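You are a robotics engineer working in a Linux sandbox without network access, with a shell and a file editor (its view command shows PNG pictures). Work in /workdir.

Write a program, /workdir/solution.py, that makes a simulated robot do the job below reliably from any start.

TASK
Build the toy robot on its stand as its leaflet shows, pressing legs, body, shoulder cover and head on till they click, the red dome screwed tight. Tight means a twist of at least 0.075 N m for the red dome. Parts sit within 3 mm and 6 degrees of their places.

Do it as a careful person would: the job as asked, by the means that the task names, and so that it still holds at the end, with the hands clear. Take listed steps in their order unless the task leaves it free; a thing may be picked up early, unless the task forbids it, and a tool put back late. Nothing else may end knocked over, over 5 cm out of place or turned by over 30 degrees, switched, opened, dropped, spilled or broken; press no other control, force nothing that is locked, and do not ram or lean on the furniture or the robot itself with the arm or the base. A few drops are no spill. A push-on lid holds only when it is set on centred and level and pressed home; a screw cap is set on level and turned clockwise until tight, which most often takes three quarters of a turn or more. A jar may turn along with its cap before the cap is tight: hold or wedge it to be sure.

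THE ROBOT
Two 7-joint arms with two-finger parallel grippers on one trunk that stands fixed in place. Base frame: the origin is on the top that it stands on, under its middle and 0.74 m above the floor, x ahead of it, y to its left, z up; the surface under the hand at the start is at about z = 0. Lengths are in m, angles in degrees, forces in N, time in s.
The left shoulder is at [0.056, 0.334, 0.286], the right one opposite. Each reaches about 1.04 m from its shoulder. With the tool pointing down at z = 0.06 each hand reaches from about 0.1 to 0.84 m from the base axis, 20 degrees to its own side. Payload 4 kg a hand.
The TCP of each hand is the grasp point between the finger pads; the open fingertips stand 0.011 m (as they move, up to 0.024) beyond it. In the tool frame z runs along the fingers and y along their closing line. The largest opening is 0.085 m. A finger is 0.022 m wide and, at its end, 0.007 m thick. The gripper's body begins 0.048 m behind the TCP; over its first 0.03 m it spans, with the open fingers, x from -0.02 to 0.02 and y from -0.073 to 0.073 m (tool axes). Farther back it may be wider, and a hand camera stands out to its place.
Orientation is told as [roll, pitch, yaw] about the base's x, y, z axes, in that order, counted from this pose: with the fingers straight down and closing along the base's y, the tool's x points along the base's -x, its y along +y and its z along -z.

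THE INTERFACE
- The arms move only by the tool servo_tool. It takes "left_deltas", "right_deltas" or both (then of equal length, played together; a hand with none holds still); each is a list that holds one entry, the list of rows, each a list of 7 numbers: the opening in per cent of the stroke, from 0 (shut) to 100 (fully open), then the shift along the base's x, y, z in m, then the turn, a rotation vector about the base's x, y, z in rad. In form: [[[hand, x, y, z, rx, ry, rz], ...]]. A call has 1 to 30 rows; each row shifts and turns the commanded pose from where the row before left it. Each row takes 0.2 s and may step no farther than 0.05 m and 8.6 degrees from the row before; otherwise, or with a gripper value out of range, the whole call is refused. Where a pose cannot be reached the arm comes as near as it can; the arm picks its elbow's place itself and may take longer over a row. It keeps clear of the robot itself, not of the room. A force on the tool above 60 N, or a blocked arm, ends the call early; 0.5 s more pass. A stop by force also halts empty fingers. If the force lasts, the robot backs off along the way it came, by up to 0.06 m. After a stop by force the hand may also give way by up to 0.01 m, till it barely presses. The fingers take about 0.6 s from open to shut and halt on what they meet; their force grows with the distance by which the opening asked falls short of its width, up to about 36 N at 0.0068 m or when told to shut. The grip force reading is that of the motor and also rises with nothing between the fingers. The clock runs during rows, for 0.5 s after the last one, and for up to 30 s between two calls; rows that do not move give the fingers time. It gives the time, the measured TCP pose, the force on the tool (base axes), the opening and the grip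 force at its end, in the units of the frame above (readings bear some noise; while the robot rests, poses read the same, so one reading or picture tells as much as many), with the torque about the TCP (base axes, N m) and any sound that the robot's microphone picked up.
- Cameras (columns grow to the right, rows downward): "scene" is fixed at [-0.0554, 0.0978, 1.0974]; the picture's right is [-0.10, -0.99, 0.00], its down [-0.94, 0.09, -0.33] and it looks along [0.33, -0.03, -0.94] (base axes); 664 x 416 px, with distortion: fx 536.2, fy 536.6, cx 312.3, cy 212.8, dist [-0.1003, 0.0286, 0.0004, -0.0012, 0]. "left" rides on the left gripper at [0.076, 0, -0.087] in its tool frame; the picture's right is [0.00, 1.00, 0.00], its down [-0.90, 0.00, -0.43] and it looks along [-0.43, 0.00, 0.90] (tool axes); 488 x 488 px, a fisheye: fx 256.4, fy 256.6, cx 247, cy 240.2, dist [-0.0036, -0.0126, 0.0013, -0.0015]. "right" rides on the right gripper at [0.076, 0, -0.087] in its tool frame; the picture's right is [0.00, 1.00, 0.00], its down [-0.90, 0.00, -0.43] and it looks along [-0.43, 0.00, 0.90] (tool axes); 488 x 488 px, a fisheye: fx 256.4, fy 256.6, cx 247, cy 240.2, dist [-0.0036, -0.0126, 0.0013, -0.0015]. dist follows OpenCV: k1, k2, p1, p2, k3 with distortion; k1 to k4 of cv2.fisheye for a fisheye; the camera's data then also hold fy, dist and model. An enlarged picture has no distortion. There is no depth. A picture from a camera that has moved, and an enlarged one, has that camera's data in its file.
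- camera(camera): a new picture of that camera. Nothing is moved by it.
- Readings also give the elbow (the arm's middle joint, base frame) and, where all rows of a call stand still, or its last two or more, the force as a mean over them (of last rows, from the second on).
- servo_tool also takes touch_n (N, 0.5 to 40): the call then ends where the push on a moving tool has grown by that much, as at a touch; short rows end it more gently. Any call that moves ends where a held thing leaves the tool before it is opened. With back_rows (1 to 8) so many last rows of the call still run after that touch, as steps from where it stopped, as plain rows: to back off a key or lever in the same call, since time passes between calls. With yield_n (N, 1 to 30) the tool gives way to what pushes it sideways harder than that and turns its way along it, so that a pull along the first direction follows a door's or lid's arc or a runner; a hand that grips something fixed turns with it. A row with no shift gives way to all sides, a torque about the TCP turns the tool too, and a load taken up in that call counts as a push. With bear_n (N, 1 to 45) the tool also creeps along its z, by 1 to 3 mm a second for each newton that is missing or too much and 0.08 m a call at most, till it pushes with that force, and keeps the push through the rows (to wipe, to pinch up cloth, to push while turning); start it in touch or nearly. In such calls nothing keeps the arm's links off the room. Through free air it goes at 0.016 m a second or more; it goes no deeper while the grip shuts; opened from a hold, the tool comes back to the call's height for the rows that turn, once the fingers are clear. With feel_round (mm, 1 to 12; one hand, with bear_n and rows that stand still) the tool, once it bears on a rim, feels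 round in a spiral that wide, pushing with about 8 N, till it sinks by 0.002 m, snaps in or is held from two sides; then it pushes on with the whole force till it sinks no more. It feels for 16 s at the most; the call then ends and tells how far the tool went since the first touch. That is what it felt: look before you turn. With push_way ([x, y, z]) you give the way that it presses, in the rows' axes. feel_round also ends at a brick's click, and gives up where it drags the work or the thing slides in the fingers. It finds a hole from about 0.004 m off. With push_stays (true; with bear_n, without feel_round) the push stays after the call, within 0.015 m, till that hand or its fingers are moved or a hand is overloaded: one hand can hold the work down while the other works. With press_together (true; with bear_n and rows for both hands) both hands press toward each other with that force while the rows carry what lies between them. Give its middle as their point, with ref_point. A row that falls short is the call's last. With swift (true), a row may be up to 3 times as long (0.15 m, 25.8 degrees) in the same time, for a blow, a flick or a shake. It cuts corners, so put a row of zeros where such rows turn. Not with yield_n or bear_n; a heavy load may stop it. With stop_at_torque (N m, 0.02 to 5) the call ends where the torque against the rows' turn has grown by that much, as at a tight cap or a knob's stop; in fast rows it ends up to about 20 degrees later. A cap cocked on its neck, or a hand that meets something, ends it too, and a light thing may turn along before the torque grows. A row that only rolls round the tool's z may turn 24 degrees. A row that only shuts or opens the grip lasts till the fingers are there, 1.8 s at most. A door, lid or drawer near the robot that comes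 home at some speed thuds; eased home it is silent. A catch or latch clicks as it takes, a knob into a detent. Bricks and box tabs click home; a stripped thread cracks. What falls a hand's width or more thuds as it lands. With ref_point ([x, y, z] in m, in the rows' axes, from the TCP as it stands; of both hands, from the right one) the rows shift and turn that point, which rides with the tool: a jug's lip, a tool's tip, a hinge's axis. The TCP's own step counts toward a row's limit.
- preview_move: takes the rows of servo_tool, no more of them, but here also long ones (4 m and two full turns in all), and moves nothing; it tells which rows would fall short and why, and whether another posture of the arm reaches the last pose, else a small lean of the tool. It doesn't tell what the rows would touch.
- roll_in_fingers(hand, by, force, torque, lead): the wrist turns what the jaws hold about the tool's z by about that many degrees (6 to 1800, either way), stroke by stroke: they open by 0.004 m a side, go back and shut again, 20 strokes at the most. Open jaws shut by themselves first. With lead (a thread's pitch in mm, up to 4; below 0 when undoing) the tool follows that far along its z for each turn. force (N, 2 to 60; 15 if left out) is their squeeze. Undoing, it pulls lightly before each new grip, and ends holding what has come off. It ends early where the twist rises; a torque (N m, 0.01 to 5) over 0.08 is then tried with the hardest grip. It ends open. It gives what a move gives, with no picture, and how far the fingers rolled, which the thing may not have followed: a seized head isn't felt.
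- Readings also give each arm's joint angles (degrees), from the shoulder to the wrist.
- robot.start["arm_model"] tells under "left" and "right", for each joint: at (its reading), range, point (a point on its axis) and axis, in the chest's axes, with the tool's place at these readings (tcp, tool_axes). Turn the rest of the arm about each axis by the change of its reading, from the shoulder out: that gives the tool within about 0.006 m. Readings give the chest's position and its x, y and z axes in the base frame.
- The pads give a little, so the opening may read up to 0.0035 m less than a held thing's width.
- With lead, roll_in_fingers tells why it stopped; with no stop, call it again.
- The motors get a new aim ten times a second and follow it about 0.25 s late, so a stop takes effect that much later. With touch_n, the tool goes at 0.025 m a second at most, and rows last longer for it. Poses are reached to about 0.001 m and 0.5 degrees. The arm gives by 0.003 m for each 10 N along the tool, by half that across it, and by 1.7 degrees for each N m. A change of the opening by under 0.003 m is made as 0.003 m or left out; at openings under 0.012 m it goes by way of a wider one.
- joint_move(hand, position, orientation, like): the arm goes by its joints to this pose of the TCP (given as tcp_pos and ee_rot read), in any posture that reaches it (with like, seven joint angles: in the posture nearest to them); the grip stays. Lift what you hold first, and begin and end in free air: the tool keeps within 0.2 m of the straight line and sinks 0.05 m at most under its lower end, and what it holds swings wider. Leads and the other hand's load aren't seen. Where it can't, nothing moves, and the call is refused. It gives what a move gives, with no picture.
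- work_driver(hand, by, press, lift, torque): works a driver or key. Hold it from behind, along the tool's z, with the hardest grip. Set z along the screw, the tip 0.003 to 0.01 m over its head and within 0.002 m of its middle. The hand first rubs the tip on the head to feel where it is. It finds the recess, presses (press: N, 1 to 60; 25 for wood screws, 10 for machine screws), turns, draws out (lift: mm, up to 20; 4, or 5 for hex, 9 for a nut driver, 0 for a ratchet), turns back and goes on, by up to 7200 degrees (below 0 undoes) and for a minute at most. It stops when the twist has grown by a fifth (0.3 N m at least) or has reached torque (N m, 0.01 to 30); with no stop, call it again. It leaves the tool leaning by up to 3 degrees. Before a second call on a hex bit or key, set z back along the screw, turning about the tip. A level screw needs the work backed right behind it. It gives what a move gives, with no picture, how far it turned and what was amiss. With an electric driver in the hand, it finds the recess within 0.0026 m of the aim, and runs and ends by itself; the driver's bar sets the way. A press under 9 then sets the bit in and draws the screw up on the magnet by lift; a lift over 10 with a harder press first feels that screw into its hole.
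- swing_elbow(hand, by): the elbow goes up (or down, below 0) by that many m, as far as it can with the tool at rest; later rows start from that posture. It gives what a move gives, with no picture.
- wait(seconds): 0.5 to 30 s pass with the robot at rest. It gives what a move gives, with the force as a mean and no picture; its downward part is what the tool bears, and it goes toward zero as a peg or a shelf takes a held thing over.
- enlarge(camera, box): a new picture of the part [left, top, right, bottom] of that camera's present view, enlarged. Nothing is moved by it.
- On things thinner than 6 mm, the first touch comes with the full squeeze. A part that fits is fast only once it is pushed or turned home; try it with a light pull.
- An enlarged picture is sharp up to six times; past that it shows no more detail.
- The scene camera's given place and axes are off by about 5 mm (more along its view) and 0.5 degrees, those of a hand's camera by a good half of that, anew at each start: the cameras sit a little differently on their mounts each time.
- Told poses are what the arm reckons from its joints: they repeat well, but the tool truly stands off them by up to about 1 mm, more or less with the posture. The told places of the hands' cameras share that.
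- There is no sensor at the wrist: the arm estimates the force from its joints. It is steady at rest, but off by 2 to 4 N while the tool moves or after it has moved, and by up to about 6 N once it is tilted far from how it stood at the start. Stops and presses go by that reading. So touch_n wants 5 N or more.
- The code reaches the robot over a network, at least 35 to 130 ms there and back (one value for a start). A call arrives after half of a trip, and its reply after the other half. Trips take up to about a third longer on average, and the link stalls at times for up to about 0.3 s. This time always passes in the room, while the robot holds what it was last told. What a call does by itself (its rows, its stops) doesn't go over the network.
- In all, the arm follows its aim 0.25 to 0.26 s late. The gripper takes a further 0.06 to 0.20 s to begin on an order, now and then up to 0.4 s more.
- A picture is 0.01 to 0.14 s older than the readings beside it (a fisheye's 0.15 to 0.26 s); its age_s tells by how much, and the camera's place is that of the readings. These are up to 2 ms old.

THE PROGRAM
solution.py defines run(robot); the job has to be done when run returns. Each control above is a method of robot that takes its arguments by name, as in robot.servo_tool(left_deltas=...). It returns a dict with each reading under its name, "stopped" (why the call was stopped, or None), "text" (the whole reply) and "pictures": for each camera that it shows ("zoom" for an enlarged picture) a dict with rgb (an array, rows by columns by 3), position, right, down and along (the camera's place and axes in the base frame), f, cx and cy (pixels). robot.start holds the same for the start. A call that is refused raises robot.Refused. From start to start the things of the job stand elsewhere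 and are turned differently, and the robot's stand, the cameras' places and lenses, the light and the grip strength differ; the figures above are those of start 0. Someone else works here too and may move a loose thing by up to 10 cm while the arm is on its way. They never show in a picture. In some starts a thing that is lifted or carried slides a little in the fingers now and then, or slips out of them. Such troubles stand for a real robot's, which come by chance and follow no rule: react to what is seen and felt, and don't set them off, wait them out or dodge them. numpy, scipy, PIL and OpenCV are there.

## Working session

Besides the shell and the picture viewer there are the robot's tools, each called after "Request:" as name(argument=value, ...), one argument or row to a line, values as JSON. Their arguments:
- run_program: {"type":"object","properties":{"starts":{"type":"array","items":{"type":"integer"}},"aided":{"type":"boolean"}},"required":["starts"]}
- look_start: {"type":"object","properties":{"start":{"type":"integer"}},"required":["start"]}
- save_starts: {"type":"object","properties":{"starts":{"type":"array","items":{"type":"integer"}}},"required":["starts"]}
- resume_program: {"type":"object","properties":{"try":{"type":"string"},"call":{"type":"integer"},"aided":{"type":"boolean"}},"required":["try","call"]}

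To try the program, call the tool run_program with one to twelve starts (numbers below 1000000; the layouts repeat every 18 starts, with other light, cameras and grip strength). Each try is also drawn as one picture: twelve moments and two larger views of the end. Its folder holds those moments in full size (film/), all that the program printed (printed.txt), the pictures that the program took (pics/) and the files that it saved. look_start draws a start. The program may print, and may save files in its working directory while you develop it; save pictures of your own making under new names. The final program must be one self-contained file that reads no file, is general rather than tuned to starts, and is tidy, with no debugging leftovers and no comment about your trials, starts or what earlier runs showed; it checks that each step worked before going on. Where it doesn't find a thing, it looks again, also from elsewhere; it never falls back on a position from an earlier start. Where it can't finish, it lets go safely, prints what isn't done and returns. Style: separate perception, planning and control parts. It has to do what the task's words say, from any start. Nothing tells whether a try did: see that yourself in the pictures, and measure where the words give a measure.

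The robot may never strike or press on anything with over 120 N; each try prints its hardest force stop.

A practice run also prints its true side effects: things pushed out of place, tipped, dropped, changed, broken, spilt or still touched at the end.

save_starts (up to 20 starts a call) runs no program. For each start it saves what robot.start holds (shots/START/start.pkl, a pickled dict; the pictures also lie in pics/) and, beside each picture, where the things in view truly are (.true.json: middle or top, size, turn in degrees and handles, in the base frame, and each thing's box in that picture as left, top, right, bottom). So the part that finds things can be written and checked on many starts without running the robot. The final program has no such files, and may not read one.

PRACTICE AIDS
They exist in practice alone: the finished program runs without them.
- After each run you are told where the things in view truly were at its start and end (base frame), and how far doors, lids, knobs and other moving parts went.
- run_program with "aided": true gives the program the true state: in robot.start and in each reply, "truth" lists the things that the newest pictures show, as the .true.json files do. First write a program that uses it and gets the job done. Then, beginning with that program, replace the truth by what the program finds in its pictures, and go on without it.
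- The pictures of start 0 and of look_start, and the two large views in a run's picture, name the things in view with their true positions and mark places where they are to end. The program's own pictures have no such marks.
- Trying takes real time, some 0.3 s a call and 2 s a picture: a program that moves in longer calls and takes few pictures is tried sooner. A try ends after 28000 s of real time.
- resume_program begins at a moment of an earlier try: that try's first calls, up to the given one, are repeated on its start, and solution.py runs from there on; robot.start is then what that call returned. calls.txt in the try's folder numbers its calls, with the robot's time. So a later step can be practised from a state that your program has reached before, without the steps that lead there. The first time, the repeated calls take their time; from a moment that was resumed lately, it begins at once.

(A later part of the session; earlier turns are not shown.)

```bash
cd /workdir/dev; cat f_hand.py g_crew.py
```

```text
# ======================================================================================================================
# Control: one arm with its gripper and camera
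# ======================================================================================================================

class Setback(Exception):
    """A step did not go as planned."""


class Refusal(Setback):
    """The robot would not make a move."""


class Slip(Setback):
    """The load has left the fingers."""


def rows_between(start, goal, pace):
    """Equal steps from one tool pose straight to another."""
    shift, spin = goal[:3, 3] - start[:3, 3], rotvec(goal[:3, :3] @ start[:3, :3].T)
    count = int(max(np.linalg.norm(shift) / pace, np.linalg.norm(spin) / 0.12)) + 1
    return [np.r_[shift, spin] / count] * count


class Hand:
    """Sends the calls for one arm; the newest readings are shared by both."""

    def __init__(self, robot, side, readings):
        self.robot, self.side, self.readings = robot, side, readings
        self.chain = Chain(robot.start['arm_model'][side], robot.start['chest position'])
        self.lens, self.mount = robot.start['pictures'][side], Mount()
        self.opening, self.load, self.hold, self.watch, self.clicks = STROKE, None, np.eye(4), None, 0

    def call(self, control, **arguments):
        try:
            reply = control(**arguments)
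        except self.robot.Refused as why:
            raise Refusal(str(why)) from why
        self.readings.update(reply)
        self.clicks += 'snap' in str(reply.get('heard'))
        if self.load:
            self.load.pose = self.tool @ inverse(self.hold)
            if self.width < 0.0012 or 'left the tool' in str(reply.get('stopped')):
                part, self.load = self.load, None
                part.pose, part.share = shifted(part.pose, -part.hull[:, 2].min() * EZ), 0.0
                raise Slip(f'the {part.kind} slipped out of the fingers')
        return reply

    def reading(self, name):
        return np.array(self.readings[f'{self.side}_{name}'], float)

    @property
    def posture(self):
        return np.radians(self.reading('joint angles'))

    @property
    def tool(self):
        R = Rotation.from_euler('xyz', self.reading('ee_rot'), degrees=True).as_matrix()
        return pose(R @ TOOL_DOWN, self.reading('tcp_pos'))

    @property
    def width(self):
        return float(self.reading('width'))

    @property
    def boxes(self):
        """The hand and its load in the tool frame."""
        load = self.load.shape.boxes.at(inverse(self.hold)) if self.load else NOTHING
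        return Boxes.join([hand_boxes(self.width), load])

    @property
    def mask(self):
        """What stands in the camera's way, in the tool frame."""
        load = self.load.shape.boxes.at(inverse(self.hold)) if self.load else NOTHING
        return Boxes.join([Boxes.join([finger_boxes(self.width), PALM[:2]]).grown(1.5 * MM), load])

    def rest(self):
        return self.call(self.robot.wait, seconds=0.5)

    def play(self, steps, **options):
        """Plays rows of shifts and turns with the present opening."""
        rows = [[float(np.clip(100 * self.opening / STROKE, 0, 100))] + [float(v) for v in step] for step in steps]
        for first in range(0, len(rows), 30):
            reply = self.call(self.robot.servo_tool, **{self.side + '_deltas': [rows[first:first + 30]]}, **options)
            if reply['stopped']:
                break
        return reply

    def glide(self, goal, pace=0.03, **options):
        """Goes straight to a tool pose, by at most the pace in each row."""
        return self.play(rows_between(self.tool, goal, pace), **options)

    def approach(self, goal, back, gaps, pace=0.005, touch_n=15):
        """Nears a pose along a line and mends its aim at each of the gaps to it; tells whether it met nothing."""
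        return not any(self.glide(shifted(goal, gap * back), pace, touch_n=touch_n)['stopped'] for gap in gaps)

    def set_opening(self, opening):
        self.opening = opening
        return self.play([np.zeros(6)])

    def swing(self, posture):
        """Goes by the joints to a posture; tells whether the arm took about that one."""
        goal = self.chain.forward(posture[None])[2][0]
        turned = Rotation.from_matrix(goal[:3, :3] @ TOOL_DOWN).as_euler('xyz', degrees=True)
        try:
            reply = self.call(self.robot.joint_move, hand=self.side, position=goal[:3, 3].tolist(),
                              orientation=turned.tolist(), like=np.degrees(posture).tolist())
        except Refusal as why:
            note('REFUSED', np.degrees(self.posture).round(), np.degrees(posture).round(), goal[:3, 3], why)
            return self.trace(posture)
        if reply['stopped']:
            raise Setback(f'the {self.side} arm was stopped on its way')
        if np.abs(self.posture - posture).max() > np.radians(20):
            note('POSTURE OFF', np.degrees(self.posture).round(), np.degrees(posture).round())
        return np.abs(self.posture - posture).max() < np.radians(20)

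    def trace(self, posture):
        """Leads the tool along the way that a move by the joints would take, for as long as the arm keeps to that."""
        way = np.linspace(self.posture, posture, int(np.abs(posture - self.posture).sum() / 0.06) + 2)
        if way[0, 5] < np.radians(5) or way[-1, 5] < np.radians(15):
            return False
        tools = self.chain.forward(way)[2]
        for first in range(1, len(way), 6):
            poses = [self.tool, *tools[first:first + 6]]
            if self.play([row for a, b in zip(poses, poses[1:]) for row in rows_between(a, b, 0.04)])['stopped']:
                raise Setback(f'the {self.side} arm was stopped on its way')
            note('trace', (self.tool - poses[-1])[:3, 3] * 1000, np.degrees(self.posture - way[first:first + 6][-1]).round())
            if (np.linalg.norm((self.tool - poses[-1])[:3, 3]) > 0.005
                    or np.abs(self.posture - way[first:first + 6][-1]).max() > np.radians(25)):
                return False
        return True

    def lens_box(self, low, high):
        """The box in the fisheye picture that is enlarged to this window of the image plane."""
        corners = np.array([[(x, y) for x in (low[0], high[0])] for y in (low[1], high[1])])
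        radius = np.maximum(np.linalg.norm(corners, axis=-1, keepdims=True), 1e-9)
        bend = np.arctan(radius)
        bend = bend * (1 + sum(k * bend ** (2 * n + 2) for n, k in enumerate(self.lens['dist'])))
        u, v = np.moveaxis(corners / radius * bend * self.lens['f'] + (self.lens['cx'], self.lens['cy']), -1, 0)
        box = np.round([u[:, 0].max() - 1, v[0].max() - 1, u[:, 1].min() + 1, v[1].min() + 1])
        return np.clip(box, 0, self.lens['rgb'].shape[0]).astype(int).tolist()

    def photograph(self, middle, half, tiles=1):
        """A view of a square window of the image plane, put together from tiles by tiles enlarged pictures."""
        corner, side, pictures = np.array(middle) - half, 2 * half / tiles, []
        for place in itertools.product(range(tiles), repeat=2):
            box = self.lens_box(corner + side * (np.array(place) - 0.02), corner + side * (np.array(place) + 1.02))
            pictures.append(self.call(self.robot.enlarge, camera=self.side, box=box)['pictures']['zoom'])
        hand = Boxes.join([finger_boxes(self.width), PALM[:2]]).grown(1.5 * MM)
        return View(stitch(pictures, corner, 2 * half) if tiles > 1 else pictures[0], self.mount, hand.at(self.tool))

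    def look_at(self, points):
        """A view that takes in the points."""
        self.rest()
        local = (carry(inverse(self.tool), points) - CAMERA_PLACE) @ CAMERA_AXES
        plane = np.clip(local[:, :2] / np.maximum(local[:, 2:], 0.01), -0.9, 0.9)
        half = min(max(np.ptp(plane, axis=0).max() / 2 + 0.06, 0.17), 0.8)
        return self.photograph((plane.min(0) + plane.max(0)) / 2, half, 1 + int(half > 0.5))


class Crew:
    """Moves the two arms clear of everything; one is parked while the other works."""

    def __init__(self, robot, bench):
        readings = dict(robot.start)
        self.bench, self.hands = bench, {side: Hand(robot, side, readings) for side in PARKING}
        chains = {side: hand.chain for side, hand in self.hands.items()}
        self.arms, self.active = {side: Arm(side, chains) for side in chains}, None

    def other(self, hand):
        return next(other for other in self.hands.values() if other is not hand)

    def obstacles(self, hand):
        other = self.other(hand)
        return Boxes.join([self.bench.obstacles(hand.load), other.chain.boxes(other.posture)])

    def engage(self, side):
        """The hand of this side, once the other one is out of its way."""
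        hand = self.hands[side]
        if self.active != side:
            self.park(self.other(hand))
            self.active = side
        return hand

    def park(self, hand):
        if not self.travel(hand, PARKING[hand.side]):
            raise Setback(f'the {hand.side} arm finds no way out')

    def reach(self, hand, tool):
        """Brings the tool to a pose in free air, in an easy posture; tells whether there was a way."""
        obstacles = self.obstacles(hand)
        _, postures, awkward = hand.chain.postures(tool[None])
        costs = 2 * awkward + 0.3 * np.abs(postures - hand.posture).max(1)
        usable = hand.chain.room(postures, obstacles, hand.boxes) > 0.015
        return any(self.travel(hand, q) for q in postures[usable][np.argsort(costs[usable])][:3])

    def travel(self, hand, posture):
        """Goes to a posture by the joints; tells whether there was a way."""
        for attempt in range(4):
            if np.abs(hand.posture - posture).max() < 0.005:
                return True
            router = Router(hand.chain, self.obstacles(hand), hand.boxes, [hand.posture, posture], attempt)
            way = router.route(roundabout=attempt > 1)
            if way is None:
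                return False
            if all(map(hand.swing, [q for a, b in zip([hand.posture] + way, way) for q in router.pieces(a, b)])):
                return True
        return False

    def can_glide(self, hand, goal):
        """Whether the straight way to a tool pose is within reach and well clear."""
        way = hand.chain.follow(hand.posture, shifted(goal, np.linspace(0.8, 0, 5)[:, None] * (hand.tool - goal)[:3, 3]))
        if way is None:
            return False
        gaps = hand.chain.room(way, self.obstacles(hand), hand.boxes)
        return gaps.min() > min(gaps[0] - 0.001, 0.012)


NEARBY = MM * np.array(list(itertools.product(range(-70, 71, 35), range(-70, 71, 35), (0, 40))))


def edges_shown(things, focus, tool, blockers):
    """How many edge points of the things near the focus the camera sees from a tool pose."""
    eye = carry(tool, [CAMERA_PLACE])[0]
    points = np.concatenate([carry(thing.pose, thing.shape.silhouette(carry(inverse(thing.pose), [eye])[0])[1])
                             for thing in things])
    local = (points - eye) @ tool[:3, :3] @ CAMERA_AXES
    points = points[(np.abs(points - focus).max(1) < 0.05) & (np.abs(local[:, :2]).max(1) < 0.75 * local[:, 2])]
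    return (~blockers.hide(points, eye)).sum() if len(points) else 0


class Scout:
    """Takes the pictures from which the bench is kept up to date."""

    ROWS = {'right': ((0.0, 0.22, (0.05, -0.15, -0.35)), (180.0, 0.42, (-0.42, -0.22, -0.02))),
            'left': ((0.0, 0.22, (0.85, 0.65, 0.45, 0.25)), (180.0, 0.42, (0.15, 0.35, 0.55, 0.75, 0.92)))}

    def __init__(self, crew):
        self.crew, self.bench, self.random = crew, crew.bench, np.random.default_rng(1)

    def overhead(self, side, x, y, yaw, lean=7.0):
        """A list with a wide view from high above this spot, or an empty one if it is out of reach."""
        hand = self.crew.engage(side)
        for ahead, spin in itertools.product((0.0, 0.04, -0.04), (0, 25, -25)):
            R = turn(EZ, yaw + spin) @ turn(EY, lean) @ TOOL_DOWN
            if self.crew.reach(hand, pose(R, (x + ahead, y, 0.36) - R @ CAMERA_PLACE)):
                hand.rest()
                return [hand.photograph((0, -0.33), 0.66, 2)]
        return []

    def sweep(self, low=-1.0, high=1.0, shift=0.0, lean=7.0):
        """Wide views of the table between two values of y; leaning more, they show its front and back."""
        return [view for side, rows in self.ROWS.items() for yaw, x, ys in rows for y in ys if low < y < high
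                for view in self.overhead(side, x + shift / 3, y + shift, yaw, lean)]

    def survey(self):
        """Finds everything on the table, and where the cameras sit on their mounts."""
        bench, views = self.bench, self.sweep()
        for hand in self.crew.hands.values():
            hand.mount.cast = colour_cast([view for view in views if view.mount is hand.mount])
        for attempt in range(4):
            views += self.sweep(shift=0.08) if attempt == 2 else []
            things = find_boards(views, self.random)
            if len(things) == 2:
                low, high = np.sort([board.middle for board in things], 0)
                things += seek('stand', views, low - 0.2 * EX, high + 0.2 * EX, things, self.random)
            if len(things) == 3 and things[2].share > 0.3:
                break
        else:
            raise Setback('the stand and the boards were not found')
        calibrate(things, views, np.geomspace(0.002, 0.0004, 4))
        bench.things, stand = things, things[2]
        bench.low, bench.high = np.array([0.02, low[1] - 0.24]), np.array([0.53, high[1] + 0.24])
        for kind, count in COUNTS.items():
            bench.things += seek(kind, views, bench.low, bench.high, bench.things, self.random, count)
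        bench.clutter = find_cloths(views, bench.low, bench.high, bench.things)
        self.find_leaflet(stand.middle[1])
        close = self.views_of(stand, heading(stand.pose[:3, 1]))
        stand.become(reconsider(stand, close, bench.others(stand)))
        other = self.crew.other(self.crew.hands[self.crew.active])
        sample_part = min(bench.of_kind('hip') + bench.of_kind('cover') + bench.of_kind('head') + [stand],
                          key=lambda thing: np.linalg.norm(thing.middle[:2] - other.chain.shoulder[:2] - (0.3, 0)))
        close += self.views_of(sample_part, 0.0, [other.side])
        calibrate([thing for thing in bench.things if sure(thing) or thing.kind in FURNISHINGS], views + close,
                  np.geomspace(0.0015, 0.0004, 4))
        hook('survey', self, views, close)

    def find_leaflet(self, y):
        """Looks ahead for the leaflet, which leans behind the work."""
        hand, views = self.crew.engage('left'), []
        for x, aside in ((0.26, 0.12), (0.26, -0.08)):
            R = turn(EY, -22.0) @ TOOL_DOWN
            if any(self.crew.reach(hand, pose(R, (x + ahead, y + aside, 0.36) - R @ CAMERA_PLACE)) for ahead in (0, 0.04)):
                hand.rest()
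                views.append(hand.photograph((0, -0.2), 0.75, 2))
        rest, yaw, spread = FURNISHINGS['leaflet']
        spots = self.random.uniform((0.42, y - 0.15, 0), (0.56, y + 0.25, 0), (40000, 3))
        T = pose(turn(EZ, yaw + self.random.uniform(-spread, spread, len(spots))), spots) @ rest
        self.bench.things += best_fits('leaflet', T, views, self.bench.things, self.random, 1, 60)
        hook('leaflet', self, views)

    def views_of(self, thing, bearing, sides=None):
        """Close views of a thing from this bearing and from the opposite one, by the hand that is best placed."""
        crew, obstacles, views = self.crew, self.bench.obstacles(thing), []
        distance = max(0.17, 1.05 * thing.shape.size)

        def viewpoint(side, turned):
            return crew.arms[side].viewpoint(thing, bearing + turned, distance, Boxes.join([obstacles, thing.boxes]),
                                             obstacles, crew.hands[side].posture)

        costs = {side: [viewpoint(side, turned)[0] for turned in (0, 180)] for side in sides or crew.hands}
        side = min(costs, key=lambda side: np.minimum(costs[side], 9).sum() + 2.0 * (side != crew.active))
        hand = crew.engage(side)
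        hand.set_opening(STROKE)
        for turned in 180 * np.argsort(costs[side]):
            posture = viewpoint(side, turned)[1]
            if posture is not None and crew.travel(hand, posture):
                views.append(hand.look_at(thing.middle + 1.1 * (thing.hull - thing.middle)))
        return views

    def side_views(self, hand, things, focus):
        """Two views of the things round a focus, from near the hand's place and with the tool turned as it is."""
        tool, others = hand.tool, boxes_of(self.bench.others(hand.load, *things)).grown(-0.6 * MM)
        goals = shifted(tool, NEARBY)
        eyes = carry(goals, [CAMERA_PLACE])[:, 0]
        counts = [edges_shown(things, focus, goal, Boxes.join([hand.mask.at(goal), others])) for goal in goals]
        worth, sights = np.sqrt(counts) / (1 + 3 * np.linalg.norm(NEARBY, axis=1)), unit(focus - eyes)
        pairs = np.triu(np.outer(worth, worth) * np.minimum(np.linalg.norm(sights[:, None] - sights, axis=2), 0.55))
        reachable = functools.cache(lambda k: self.crew.can_glide(hand, goals[k]))
        ranked = zip(*np.unravel_index(np.argsort(-pairs, axis=None), pairs.shape))
        corners = np.concatenate([thing.hull for thing in things])
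        corners, views = np.clip(corners, focus - 0.045, focus + 0.045), []
        for k in next((pair for pair in ranked if all(map(reachable, pair))), ()):
            hand.glide(goals[k])
            views.append(hand.look_at(corners))
            hand.glide(tool)
        return views

    def examine(self, thing, riders=()):
        """Makes sure how a thing lies, and looks for it if it is not there; tells whether it was found."""
        others, last = self.bench.others(thing, *riders), thing.pose
        for attempt in range(int(not thing.share), 4):
            if attempt and not self.search(thing, others, attempt - 1):
                continue
            axis = thing.pose[:3, 2 if abs(thing.pose[2, 1]) > 0.7 else 1]
            views = self.views_of(thing, heading(axis) + 30 * (attempt % 2))
            found = reconsider(thing, views, others) if views else Thing(thing.kind, thing.pose, 0.0)
            if views and not sure(found):
                found = nearby(found, views, others, self.random)
            hook('examine', self, thing, found, views)
            thing.become(found)
            if sure(thing):
                return True
        thing.become(Thing(thing.kind, last, 0.0))
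        return False

    def search(self, thing, others, effort):
        """Looks for a thing round where it was, or with more effort all over the table; tells if it may have seen it."""
        bench, (x, y, _), margin = self.bench, thing.middle, np.array([0.03 + 0.1 * (effort > 1), 0.05 + 0.1 * effort])
        low, high = bench.low - margin, bench.high + margin
        if effort == 0:
            side = 'left' if y > 0 else 'right'
            views = self.overhead(side, max(x - 0.08, 0.15), y, 0) + self.overhead(side, min(x + 0.1, 0.44), y, 180)
            low, high = np.maximum((x - 0.17, y - 0.17), low), np.minimum((x + 0.17, y + 0.17), high)
        else:
            views = self.sweep(low[1], high[1], self.random.uniform(-0.07, 0.07), 30.0 if effort > 1 else 7.0)
        others = [other for other in others if other.kind in FURNISHINGS or sure(other)]
        for found in seek(thing.kind, views, low, high, others, self.random) if views else []:
            hook('search', self, thing, found, views)
            if found.share > 0.15:
                thing.become(found)
                bench.low[1], bench.high[1] = min(bench.low[1], found.middle[1]), max(bench.high[1], found.middle[1])
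                return True
        return False
```

```bash
cd /workdir/dev; cat e_plan.py
```

```text
# ======================================================================================================================
# Planning: how a part gets from where it lies to its seat
# ======================================================================================================================

ROOM = Boxes.join([TABLE, WALL_AND_SHELF, SIDE_WALL, MAST])
PARKING = {'left': np.radians([-70, 21, 0, 81, 0, 78, -90]), 'right': np.radians([-42, 8, 0, 108, 0, 64, 48])}
VIEWING = (turn(EZ, np.arange(0.0, 360, 30))[:, None] @ turn(EX, np.array([0.0, -20, 20]))[:, None, None]
           @ turn(EY, np.array([0.0, -20, 20, -40]))[:, None, None, None]).reshape(-1, 3, 3) @ TOOL_DOWN
UNSEEN_HEIGHTS = ((0.0, 0.11), (0.49, 0.2), (0.54, 0.3))
STANDOFF, HOVER, REGRASP, DEAD_END = 0.07, 0.04, 2.2, 100.0


class Bench:
    """What stands on the table, and the corners of the part of it that has been looked over."""

    def __init__(self):
        self.things, self.clutter = [], NOTHING
        self.low = self.high = np.zeros(2)

    def of_kind(self, kind):
        return [thing for thing in self.things if thing.kind == kind]

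    def others(self, *without):
        return [thing for thing in self.things if thing not in without]

    def obstacles(self, *without):
        sides = [(-1.5, self.low[1] - 0.06), (self.high[1] + 0.06, 1.5)] if self.of_kind('leaflet') else [(-1.5, 1.5)]
        unseen = Boxes.spanning(*[(x, 0.7, *side, 0.0, z) for side in sides for x, z in UNSEEN_HEIGHTS])
        return Boxes.join([ROOM, unseen, self.clutter, boxes_of(self.others(*without))])

    def free_spots(self, part, count=24):
        """The level spots with the most room for a part."""
        spots = lattice((0.12, self.low[1] + 0.05), (0.46, self.high[1] - 0.05), 0.015).reshape(-1, 3)
        ring = 0.5 * part.shape.size * turn(EZ, np.arange(0.0, 360, 45)) @ EX
        heights = top_heights(spots[:, None] + ring, plates_of(self.things))
        spots = (spots + heights[:, :1] * EZ)[np.ptp(heights, axis=1) < MM]
        room = Boxes.join([solids_of(self.others(part)), self.clutter]).distances(spots + 0.015 * EZ).min(1)
        worth = np.where(room > 0.5 * part.shape.size + 0.004, np.minimum(room, 0.08), -np.inf)
        worth, kept = worth - 0.03 * np.linalg.norm(spots - part.middle, axis=1), []
        while len(kept) < count and np.isfinite(worth).any():
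            kept.append(spots[worth.argmax()])
            worth[np.linalg.norm(spots - kept[-1], axis=1) < 0.04] = -np.inf
        return np.reshape(kept, (-1, 3))


class Seat:
    """A place for a part on its hosts; a part that sits on two lies in line with them."""

    def __init__(self, joint, place, hosts):
        self.joint, self.place, self.hosts = joint, place, hosts

    @property
    def mouths(self):
        return np.array([carry(host.pose @ self.place, [self.joint.mouth])[0] for host in self.hosts])

    @property
    def pose(self):
        """The level pose straight under the mouths, which is the one to aim at even if the hosts lean."""
        mouths, across = self.mouths, (self.hosts[0].pose @ self.place)[:3, 0]
        if len(mouths) > 1:
            across = (mouths[1] - mouths[0]) * np.sign((mouths[1] - mouths[0]) @ across)
        R = turn(EZ, heading(across))
        return pose(R, mouths.mean(0) - R @ self.joint.mouth)

    def holds(self, part):
        return apart(part.shape, part.pose, self.pose) < 0.0035

    def offset(self, part):
        """Where the part's peg is, from the mouth."""
        return carry(part.shape.likest(part.pose, self.pose), [self.joint.peg])[0] - self.mouths.mean(0)

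    def has_caught(self, part):
        """Whether the part has gone some way into a tight seat, about as it should."""
        x, y, z = self.offset(part)
        return (not self.joint.drop and np.hypot(x, y) < 0.004 and -self.joint.entry - 0.003 < z < -0.001
                and angle(inverse(self.pose) @ part.shape.likest(part.pose, self.pose)) < 15)

    def taken(self, kind, bench, *without):
        """Whether a part of this kind sits there."""
        peg = carry(self.pose, [self.joint.peg])[0]
        return any(np.linalg.norm((carry(thing.pose, [self.joint.peg])[0] - peg)[:2]) < 0.006
                   for thing in bench.of_kind(kind) if thing not in without)


def seats_on(kind, joint, hosts):
    groups = [hosts] if kind == 'hip' else [[host] for host in hosts]
    return [Seat(joint, place, group) for group in groups for place in joint.places]


@functools.cache
def jaw_boxes(width):
    """The room that the fingers take as they close on a thing of this width."""
    wide = finger_boxes(width + PLAY)
    return Boxes.join([finger_boxes(width)[:2], wide[:4], wide[4:].grown(1.5 * MM)])


def penalty(gaps, least, ample):
    return np.where(gaps < least, np.inf, ramp(gaps, ample, least))


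def hand_costs(tools, widths, obstacles, strict=1.0):
    """What it costs to have the hand at each tool pose, for its tilt and for tight room."""
    tilts, widths = slant(-tools[..., :3, 2]), np.broadcast_to(widths, tools.shape[:-2])
    costs = np.where((tilts < 95) & (tools[..., 2, 3] > 0), (tilts / 55) ** 2, np.inf)
    for width in np.unique(widths):
        chosen = np.isfinite(costs) & (widths == width)
        costs[chosen] += penalty(jaw_boxes(width).at(tools[chosen]).gap(obstacles, 0.005), 0.0015 * strict, 0.005)
    chosen = np.isfinite(costs)
    costs[chosen] += penalty(PALM.at(tools[chosen]).gap(obstacles, 0.016), 0.002 + 0.004 * strict, 0.016)
    return costs


class Arm:
    """One arm as the planner sees it, with the other one parked."""

    def __init__(self, side, chains):
        other = next(name for name in chains if name != side)
        self.side, self.chain = side, chains[side]
        self.partner = chains[other].boxes(PARKING[other])

    def postures(self, tools, obstacles):
        """The postures that reach the tool poses with the arm clear: the index of the pose, the posture, its cost."""
        index, q, awkward = self.chain.postures(tools)
        costs = 1.5 * awkward + penalty(self.chain.room(q, Boxes.join([obstacles, self.partner])), 0.008, 0.03)
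        costs += penalty(PALM.at(tools).gap(Boxes.join([self.partner, self.chain.column.grown(0.015)])), 0.005, 0.02)[index]
        keep = costs < 3.0
        return index[keep], q[keep], costs[keep]

    def costs(self, tools):
        index, _, costs = self.postures(tools, ROOM)
        least = np.full(len(tools), np.inf)
        np.minimum.at(least, index, costs)
        return least

    def viewpoint(self, thing, bearing, distance, obstacles, others, near):
        """The cost and the posture for a good look down at a thing from about this bearing."""
        swing, steep, farther = (v.ravel() for v in np.meshgrid([0, -25, 25, -50, 50], [36, 24, 48, 10], [1, 1.3, 1.7]))
        sights = -turn(EZ, 1.0 * bearing + swing) @ turn(EY, 1.0 * steep) @ EZ
        eyes = thing.middle - sights * distance * farther[:, None]
        probes = thing.middle + 0.6 * (thing.hull - thing.middle)
        hidden = np.array([others.hide(probes[probes[:, 2] >= thing.middle[2]], eye).mean() for eye in eyes])
        seen = sights @ (VIEWING @ CAMERA_AXES)
        x, y = np.moveaxis(seen[..., :2] / np.maximum(seen[..., 2:], 0.01), -1, 0)
        costs = (np.abs(swing) / 30 + np.abs(steep - 36) / 18 + 2 * (farther - 1) + 4 * hidden
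                 + slant(-VIEWING[:, None, :, 2]) / 50 + np.where((np.abs(x) < 0.3) & (-0.5 < y) & (y < 0.22), 0, np.inf))
        order = np.argsort(costs, axis=None)[:np.isfinite(costs).sum()]
        for batch in np.array_split(order, len(order) // 120):
            turned, eye = np.unravel_index(batch, costs.shape)
            tools = pose(VIEWING[turned], eyes[eye] - VIEWING[turned] @ CAMERA_PLACE)
            clear = hand_boxes(STROKE).at(tools).gap(Boxes.join([obstacles, self.partner]), 0.03) > 0.022
            index, postures, awkward = self.postures(tools[clear], obstacles)
            totals = costs.ravel()[batch[clear][index]] + awkward + 0.25 * np.abs(postures - near).max(1)
            if (awkward < 1.2).any():
                return totals.min(), postures[totals.argmin()]
        return np.inf, None

    def entrance(self, tool, shifts, hand, obstacles, near):
        """The posture at the first shift of the tool pose, if the hand can go straight from that to each shift."""
        ways = [shifted(tool, np.linspace(0, 1, 8)[1:, None] * shift) for shift in shifts]
        if hand.at(np.concatenate(ways)).gap(Boxes.join([obstacles, self.partner, self.chain.column]), 0.002).min() < 0.0:
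            return None
        _, postures, costs = self.postures(tool[None], obstacles)
        for q in postures[np.argsort(costs + 0.08 * np.abs(postures - near).sum(1))][:4]:
            paths = [self.chain.follow(q, way) for way in ways]
            if all(path is not None and self.chain.room(path, obstacles).min() > 0.005 for path in paths):
                return paths[0][-1]
        return None


class Berth:
    """A pose in which a part is taken or left; `costs` rates it by arm, drop, likeness, grasp and half turn."""

    def __init__(self, shape, T, obstacles, arms, seat=None):
        self.shape, self.seat, self.onward, self.lies = shape, seat, DEAD_END, shape.likenesses()
        self.drops = np.linspace(0, seat.joint.drop, 1 + int(seat.joint.drop / 0.0066)) if seat else np.zeros(1)
        self.poses = shifted(T @ self.lies, self.drops[:, None, None] * EZ)
        grasps = grasps_of(shape)
        tools = self.poses[:, :, None, None] @ (grasps.tools[:, None] @ HALF_TURN)
        costs = hand_costs(tools, grasps.widths[:, None], obstacles)
        costs += self.surcharges(grasps.tools, grasps.centres, grasps.spreads)[..., None]
        widths = np.broadcast_to(grasps.widths[:, None], costs.shape)
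        for rise in (0.015, 0.035, 0.06) if arms[0] else ():
            free = np.isfinite(costs)
            costs[free] += np.where(hand_costs(shifted(tools[free], rise * EZ), widths[free], obstacles, 0.0) < np.inf, 0, np.inf)
        self.costs = np.array([costs + self.arm_costs(arm, tools, costs, grasps.groups) if arm else costs + 0.3
                               for arm in arms])

    def surcharges(self, holds, centres, spreads):
        """What a drop costs, and a hold that a push into the seat would twist; the dome is held from straight above."""
        poses = self.poses[:, :, None]
        if self.seat is None:
            return np.zeros(poses.shape[:2] + spreads.shape)
        R = poses[..., :3, :3]
        levers = (R @ centres[..., None] + poses[..., :3, 3:])[..., 0] - carry(self.seat.pose, [self.seat.joint.peg])
        twists = np.abs((np.cross(levers, EZ) * (R @ holds[:, :3, 1:2])[..., 0]).sum(-1))
        costs = 0.3 * twists / spreads + 50 * self.drops[:, None, None]
        if self.shape is SHAPES['dome']:
            costs += np.where((slant(-holds[:, :3, 2]) < 6) & (np.linalg.norm(holds[:, :2, 3], axis=1) < 0.002), 0, np.inf)
        return costs

    @staticmethod
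    def arm_costs(arm, tools, costs, groups):
        """The arm's costs, worked out once for all holds that turn the tool alike."""
        _, likeness, grasp, half = np.indices(costs.shape, sparse=True)
        keys = np.broadcast_to((likeness * (groups.max() + 1) + groups[grasp]) * 2 + half, costs.shape)
        order = np.argsort(costs, axis=None)[:np.isfinite(costs).sum()]
        used, first = np.unique(keys.ravel()[order], return_index=True)
        table = np.full(keys.max() + 1, np.inf)
        table[used] = arm.costs(tools.reshape(-1, 4, 4)[order[first]])
        return table[keys]

    @property
    def leaving(self):
        return self.costs.min((1, 2))

    @property
    def taking(self):
        return self.costs[:, 0].min(1) + grasps_of(self.shape).flaws[:, None]

    def strike(self, side, grasp, half, likeness=slice(None)):
        """Rules out a hold that has failed a closer check, and doubts those that turn the tool alike."""
        groups, costs = grasps_of(self.shape).groups, self.costs[side % len(self.costs)]
        costs[:, likeness, groups == groups[grasp], half] += 0.7
        costs[:, likeness, grasp, half] = np.inf


def grounded(shape, T):
    """The pose in which the shape, turned as in T, touches the table at the origin."""
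    corners = shape.hull @ T[:3, :3].T
    return pose(T[:3, :3], -corners.mean(0) * (1 - EZ) - corners[:, 2].min() * EZ)


class Placing(NamedTuple):
    """Where to leave a part: the seat if any, its pose in that, how far above it is let go, the posture over it."""
    seat: Seat
    lie: np.ndarray
    drop: float
    posture: np.ndarray = None

    @property
    def pose(self):
        return self.seat.pose @ self.lie if self.seat else self.lie


class Pick(NamedTuple):
    """How to take a part: its pose, the tool's pose in it, the posture from which the hand goes in, where it goes."""
    arm: Arm
    pose: np.ndarray
    grasp: int
    half: int
    hold: np.ndarray
    posture: np.ndarray
    placing: Placing = None


class Itinerary:
    """The cheapest ways of a part to one of the seats, by way of a holder or the table where it needs another grip."""

    def __init__(self, bench, arms, part, seats, regrasp, failed=()):
        self.bench, self.arms, self.part, self.grasps = bench, arms, part, grasps_of(part.shape)
        self.obstacles, self.regrasp, self.checks, shape = bench.obstacles(part), regrasp, 250, part.shape
        self.failed = [(arms.index(pick.arm), pick.grasp, pick.half) for pick in failed]
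        self.goals = [self.berth(seat.pose, seat) for seat in seats]
        holder = HOLDERS.get(part.kind)
        holders = seats_on(part.kind, holder, bench.of_kind(holder.host)) if holder else []
        self.stops = [self.berth(seat.pose, seat) for seat in holders
                      if not seat.taken(part.kind, bench, part) and self.fits(seat)]
        ups = (part.pose @ shape.likenesses())[:, 2, :3]
        self.stops += [Berth(shape, T, TABLE, [None]) for T, margin in shape.rests
                       if margin > (9 if (ups @ T[2, :3]).max() > 0.93 else 20 if shape.turns or T[2, 2] > 0.99 else 90)]
        self.last_resort = Berth(shape, grounded(shape, part.pose), TABLE, [None])
        self.rate()

    def berth(self, T, seat=None):
        """The berth at a pose, without the holds that have failed before."""
        berth = Berth(self.part.shape, T, self.obstacles, self.arms, seat)
        for hold in self.failed:
            berth.strike(*hold)
        return berth

    def fits(self, seat):
        others = Boxes.join([boxes_of(self.bench.others(self.part, *seat.hosts)), self.bench.clutter])
        return self.part.shape.boxes.at(seat.pose).gap(others) > 0.002

    def rate(self):
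        """Works out what remains to be paid after each stop, and with each arm, grasp and half turn."""
        berths, taking = self.goals + self.stops, [stop.taking for stop in self.stops]
        leaving = np.broadcast_arrays(*[berth.leaving for berth in berths], np.zeros((len(self.arms), 1, 1)))[:-1]
        onward = np.r_[np.zeros(len(self.goals)), np.full(len(self.stops), DEAD_END)]
        for _ in range(4):
            totals = leaving + onward[:, None, None, None]
            self.remaining, self.next = totals.min(0), totals.argmin(0)
            onward[len(self.goals):] = [min(self.regrasp + (each + self.remaining).min(), DEAD_END) for each in taking]
        for berth, value in zip(berths, onward):
            berth.onward = value

    def pick(self, T, postures, active, bound=DEAD_END):
        """The best way to take the part from a pose that has been checked all the way to a seat, or None."""
        start, switching = self.berth(T), [arm.side != active for arm in self.arms]
        while self.checks > 0:
            totals = start.costs[:, 0] + (self.grasps.flaws[:, None] + self.remaining)[:, None]
            totals += 0.4 * np.reshape(switching, (-1, 1, 1, 1))
            if totals.min() > bound:
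                break
            self.checks -= 1
            side, likeness, grasp, half = np.unravel_index(totals.argmin(), totals.shape)
            arm, T, hold = self.arms[side], start.poses[0, likeness], self.grasps.tools[grasp] @ HALF_TURN[half]
            tool, berth = T @ hold, (self.goals + self.stops)[self.next[side, grasp, half]]
            posture = arm.entrance(tool, [-STANDOFF * tool[:3, 2], STANDOFF * EZ], self.hand(grasp), self.obstacles,
                                   postures[arm.side])
            if posture is None:
                start.strike(side, grasp, half, likeness)
                continue
            pick = Pick(arm, T, grasp, half, hold, posture)
            placing = next(self.placings(pick, [berth], 1.0), None)
            if placing and self.leads_on(pick, placing, berth, postures):
                return pick._replace(placing=placing)
            berth.strike(side, grasp, half)
            self.rate()
        return None

    def hand(self, grasp):
        return Boxes.join([jaw_boxes(self.grasps.widths[grasp]), PALM])

    def leads_on(self, pick, placing, berth, postures):
        """Whether the part can be carried to its placing and, if that is only a stop, be taken on from there."""
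        arm, loaded = pick.arm, Boxes.join([self.hand(pick.grasp), self.part.shape.boxes.at(inverse(pick.hold))])
        router = Router(arm.chain, Boxes.join([self.obstacles, arm.partner]), loaded, [pick.posture, placing.posture])
        return router.route() and (berth in self.goals or self.pick(
            placing.pose, postures | {arm.side: placing.posture}, arm.side, berth.onward - self.regrasp + 2.0))

    def destination(self, pick, aside):
        """Where to bring the part as it is really held: as planned if that still goes; aside is on the table."""
        berths = [berth for berth in self.goals + self.stops if not (aside and berth.seat)]
        planned = None if aside else self.checked(pick, pick.placing, 0.0)
        return planned or next(itertools.chain(self.placings(pick, berths, 0.0),
                                               self.placings(pick, [self.last_resort], 0.0)), None)

    def placings(self, pick, berths, strict):
        """The ways to leave the part in one of the berths, the best first."""
        grasps, grasp, hold, options = self.grasps, pick.grasp, pick.hold, []
        for berth in berths:
            costs = hand_costs(berth.poses @ hold, grasps.widths[grasp], self.obstacles if berth.seat else TABLE, strict)
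            costs += berth.surcharges(hold[None], grasps.centres[[grasp]], grasps.spreads[[grasp]])[..., 0]
            if berth.seat:
                costs += pick.arm.costs((berth.poses @ hold).reshape(-1, 4, 4)).reshape(costs.shape)
            order = np.argsort(costs, axis=None)[:min(np.isfinite(costs).sum(), 4 if berth.seat else 1)]
            options += [(costs.flat[k] + berth.onward, berth, *np.unravel_index(k, costs.shape)) for k in order]
        for _, berth, drop, likeness in sorted(options, key=lambda option: option[0]):
            T = berth.poses[0, likeness]
            lies = [berth.lies[likeness]] if berth.seat else self.on_table(berth, T, pick.arm, grasp, hold, strict)
            yield from filter(None, (self.checked(pick, Placing(berth.seat, lie, berth.drops[drop]), strict)
                                     for lie in lies))

    def checked(self, pick, placing, strict):
        """The placing with its posture if the hand can get in and out, else None."""
        tool, hand = shifted(placing.pose, placing.drop * EZ) @ pick.hold, self.hand(pick.grasp)
        rise = HOVER + (placing.seat.joint.entry - placing.drop if placing.seat else 0)
        posture = pick.arm.entrance(tool, [rise * EZ, -STANDOFF * tool[:3, 2]], hand.grown((strict - 1) * MM),
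                                    self.obstacles, pick.posture)
        return None if posture is None else placing._replace(posture=posture)

    def on_table(self, berth, rest, arm, grasp, hold, strict):
        """Poses on free spots in which the part can be left so and then be taken with a better grip."""
        grasps = self.grasps
        moves = pose(turn(EZ, np.arange(0.0, 360, 30)), self.bench.free_spots(self.part)[:, None]).reshape(-1, 4, 4)
        costs = hand_costs(moves @ rest @ hold, grasps.widths[grasp], self.obstacles, strict)
        moves, costs = moves[np.argsort(costs)[:120]], np.sort(costs)[:120]
        costs += arm.costs(moves @ rest @ hold)
        totals = berth.costs[:, 0] + (grasps.flaws[:, None] + self.remaining)[:, None]
        ceiling, onward = totals.min() + 2.0, np.full(len(moves), np.inf if strict else DEAD_END)
        for _ in range(6):
            side, likeness, then, half = best = np.unravel_index(totals.argmin(), totals.shape)
            if totals[best] < ceiling:
                tools = moves @ berth.poses[0, likeness] @ grasps.tools[then] @ HALF_TURN[half]
                onward = np.minimum(onward, hand_costs(tools, grasps.widths[then], self.obstacles)
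                                    + self.arms[side].costs(tools) + totals[best] - berth.costs[0, 0][best[1:]])
            totals[side, :, grasps.groups == grasps.groups[then]] = np.inf
        order = np.argsort(costs + onward)[:4]
        return moves[order[np.isfinite(costs + onward)[order]]] @ rest


class Shove(NamedTuple):
    """A push with the shut fingers: the tool's pose behind the part, the way, the posture from which it goes in."""
    arm: Arm
    tool: np.ndarray
    way: np.ndarray
    posture: np.ndarray


def shove_for(bench, arms, part, postures):
    """A push that slides a hemmed-in part to where the fingers have room for it, or None."""
    shape, obstacles, hand = part.shape, bench.obstacles(part), hand_boxes(0.0)
    ways = np.concatenate([length * turn(EZ, np.arange(0.0, 360, 20)) @ EX for length in (0.02, 0.035, 0.05)])
    tracks = shifted(part.pose, np.linspace(0, 1, 6)[:, None, None] * ways + 0.003 * EZ)
    gaps = shape.boxes.at(tracks).gap(obstacles, 0.001)
    ways = ways[gaps.min(0) > gaps[0] - 0.0015]
    costs = np.array([Berth(shape, shifted(part.pose, way), obstacles, [None]).taking.min() for way in ways])
    lowest = carry(pose(VIEWING), hand.corners())[..., 2].min(1)
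    tips = np.c_[np.zeros((len(VIEWING), 2)), part.hull[:, 2].min() + 0.004 - lowest]
    tips[:, :2] = (carry(part.pose, [shape.weight])[0] - tip_reach(0.0) * VIEWING[:, :, 2])[:, :2]
    entering = Boxes.join(hand.at(pose(p=-back * EZ)) for back in (0.0, 0.02, 0.04))
    for way in ways[np.argsort(costs + 10 * np.linalg.norm(ways, axis=1))][:np.isfinite(costs).sum()]:
        tools = pose(VIEWING, tips - np.arange(0.01, 0.08, 0.002)[:, None, None] * unit(way))
        tools = tools[(entering.at(tools).gap(part.boxes, 0.004) > 0.003).argmax(0), np.arange(len(VIEWING))]
        way = way + 0.004 * unit(way)
        room = hand_costs(tools, 0.0, obstacles) + hand_costs(shifted(tools, way), 0.0, obstacles)
        for tool, arm in itertools.product(tools[np.argsort(room)][:min(np.isfinite(room).sum(), 6)], arms):
            posture = arm.entrance(tool, [-STANDOFF * tool[:3, 2], way], hand, obstacles, postures[arm.side])
            if posture is not None:
                return Shove(arm, tool, way, posture)
    return None


class Doubt:
    """The odds of where a hole lies about the place where it is seen; they spread most along the line of sight."""

    SPOTS = lattice((-0.005, -0.005), (0.0051, 0.0051), 0.0002)

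    def __init__(self):
        self.odds = self.missed = np.ones(self.SPOTS.shape[:2])

    def renew(self, sight):
        """Starts from a new look; what was felt before still counts, but less."""
        along = unit(sight * (1 - EZ))
        distances = np.hypot(self.SPOTS @ along / (1.1 * MM), self.SPOTS @ np.cross(EZ, along) / (0.6 * MM))
        self.odds, self.missed = (1 + distances ** 2 / 4) ** -3, self.missed ** 0.7

    def likeliest(self):
        return self.SPOTS.reshape(-1, 3)[cv2.GaussianBlur(self.odds * self.missed, (0, 0), 2.0).argmax()]

    def rule_out(self, spot):
        distances = np.linalg.norm((self.SPOTS - spot)[..., :2], axis=-1)
        self.missed = self.missed * (0.05 + 0.95 * ramp(distances, 0.35 * MM, 0.75 * MM))
```

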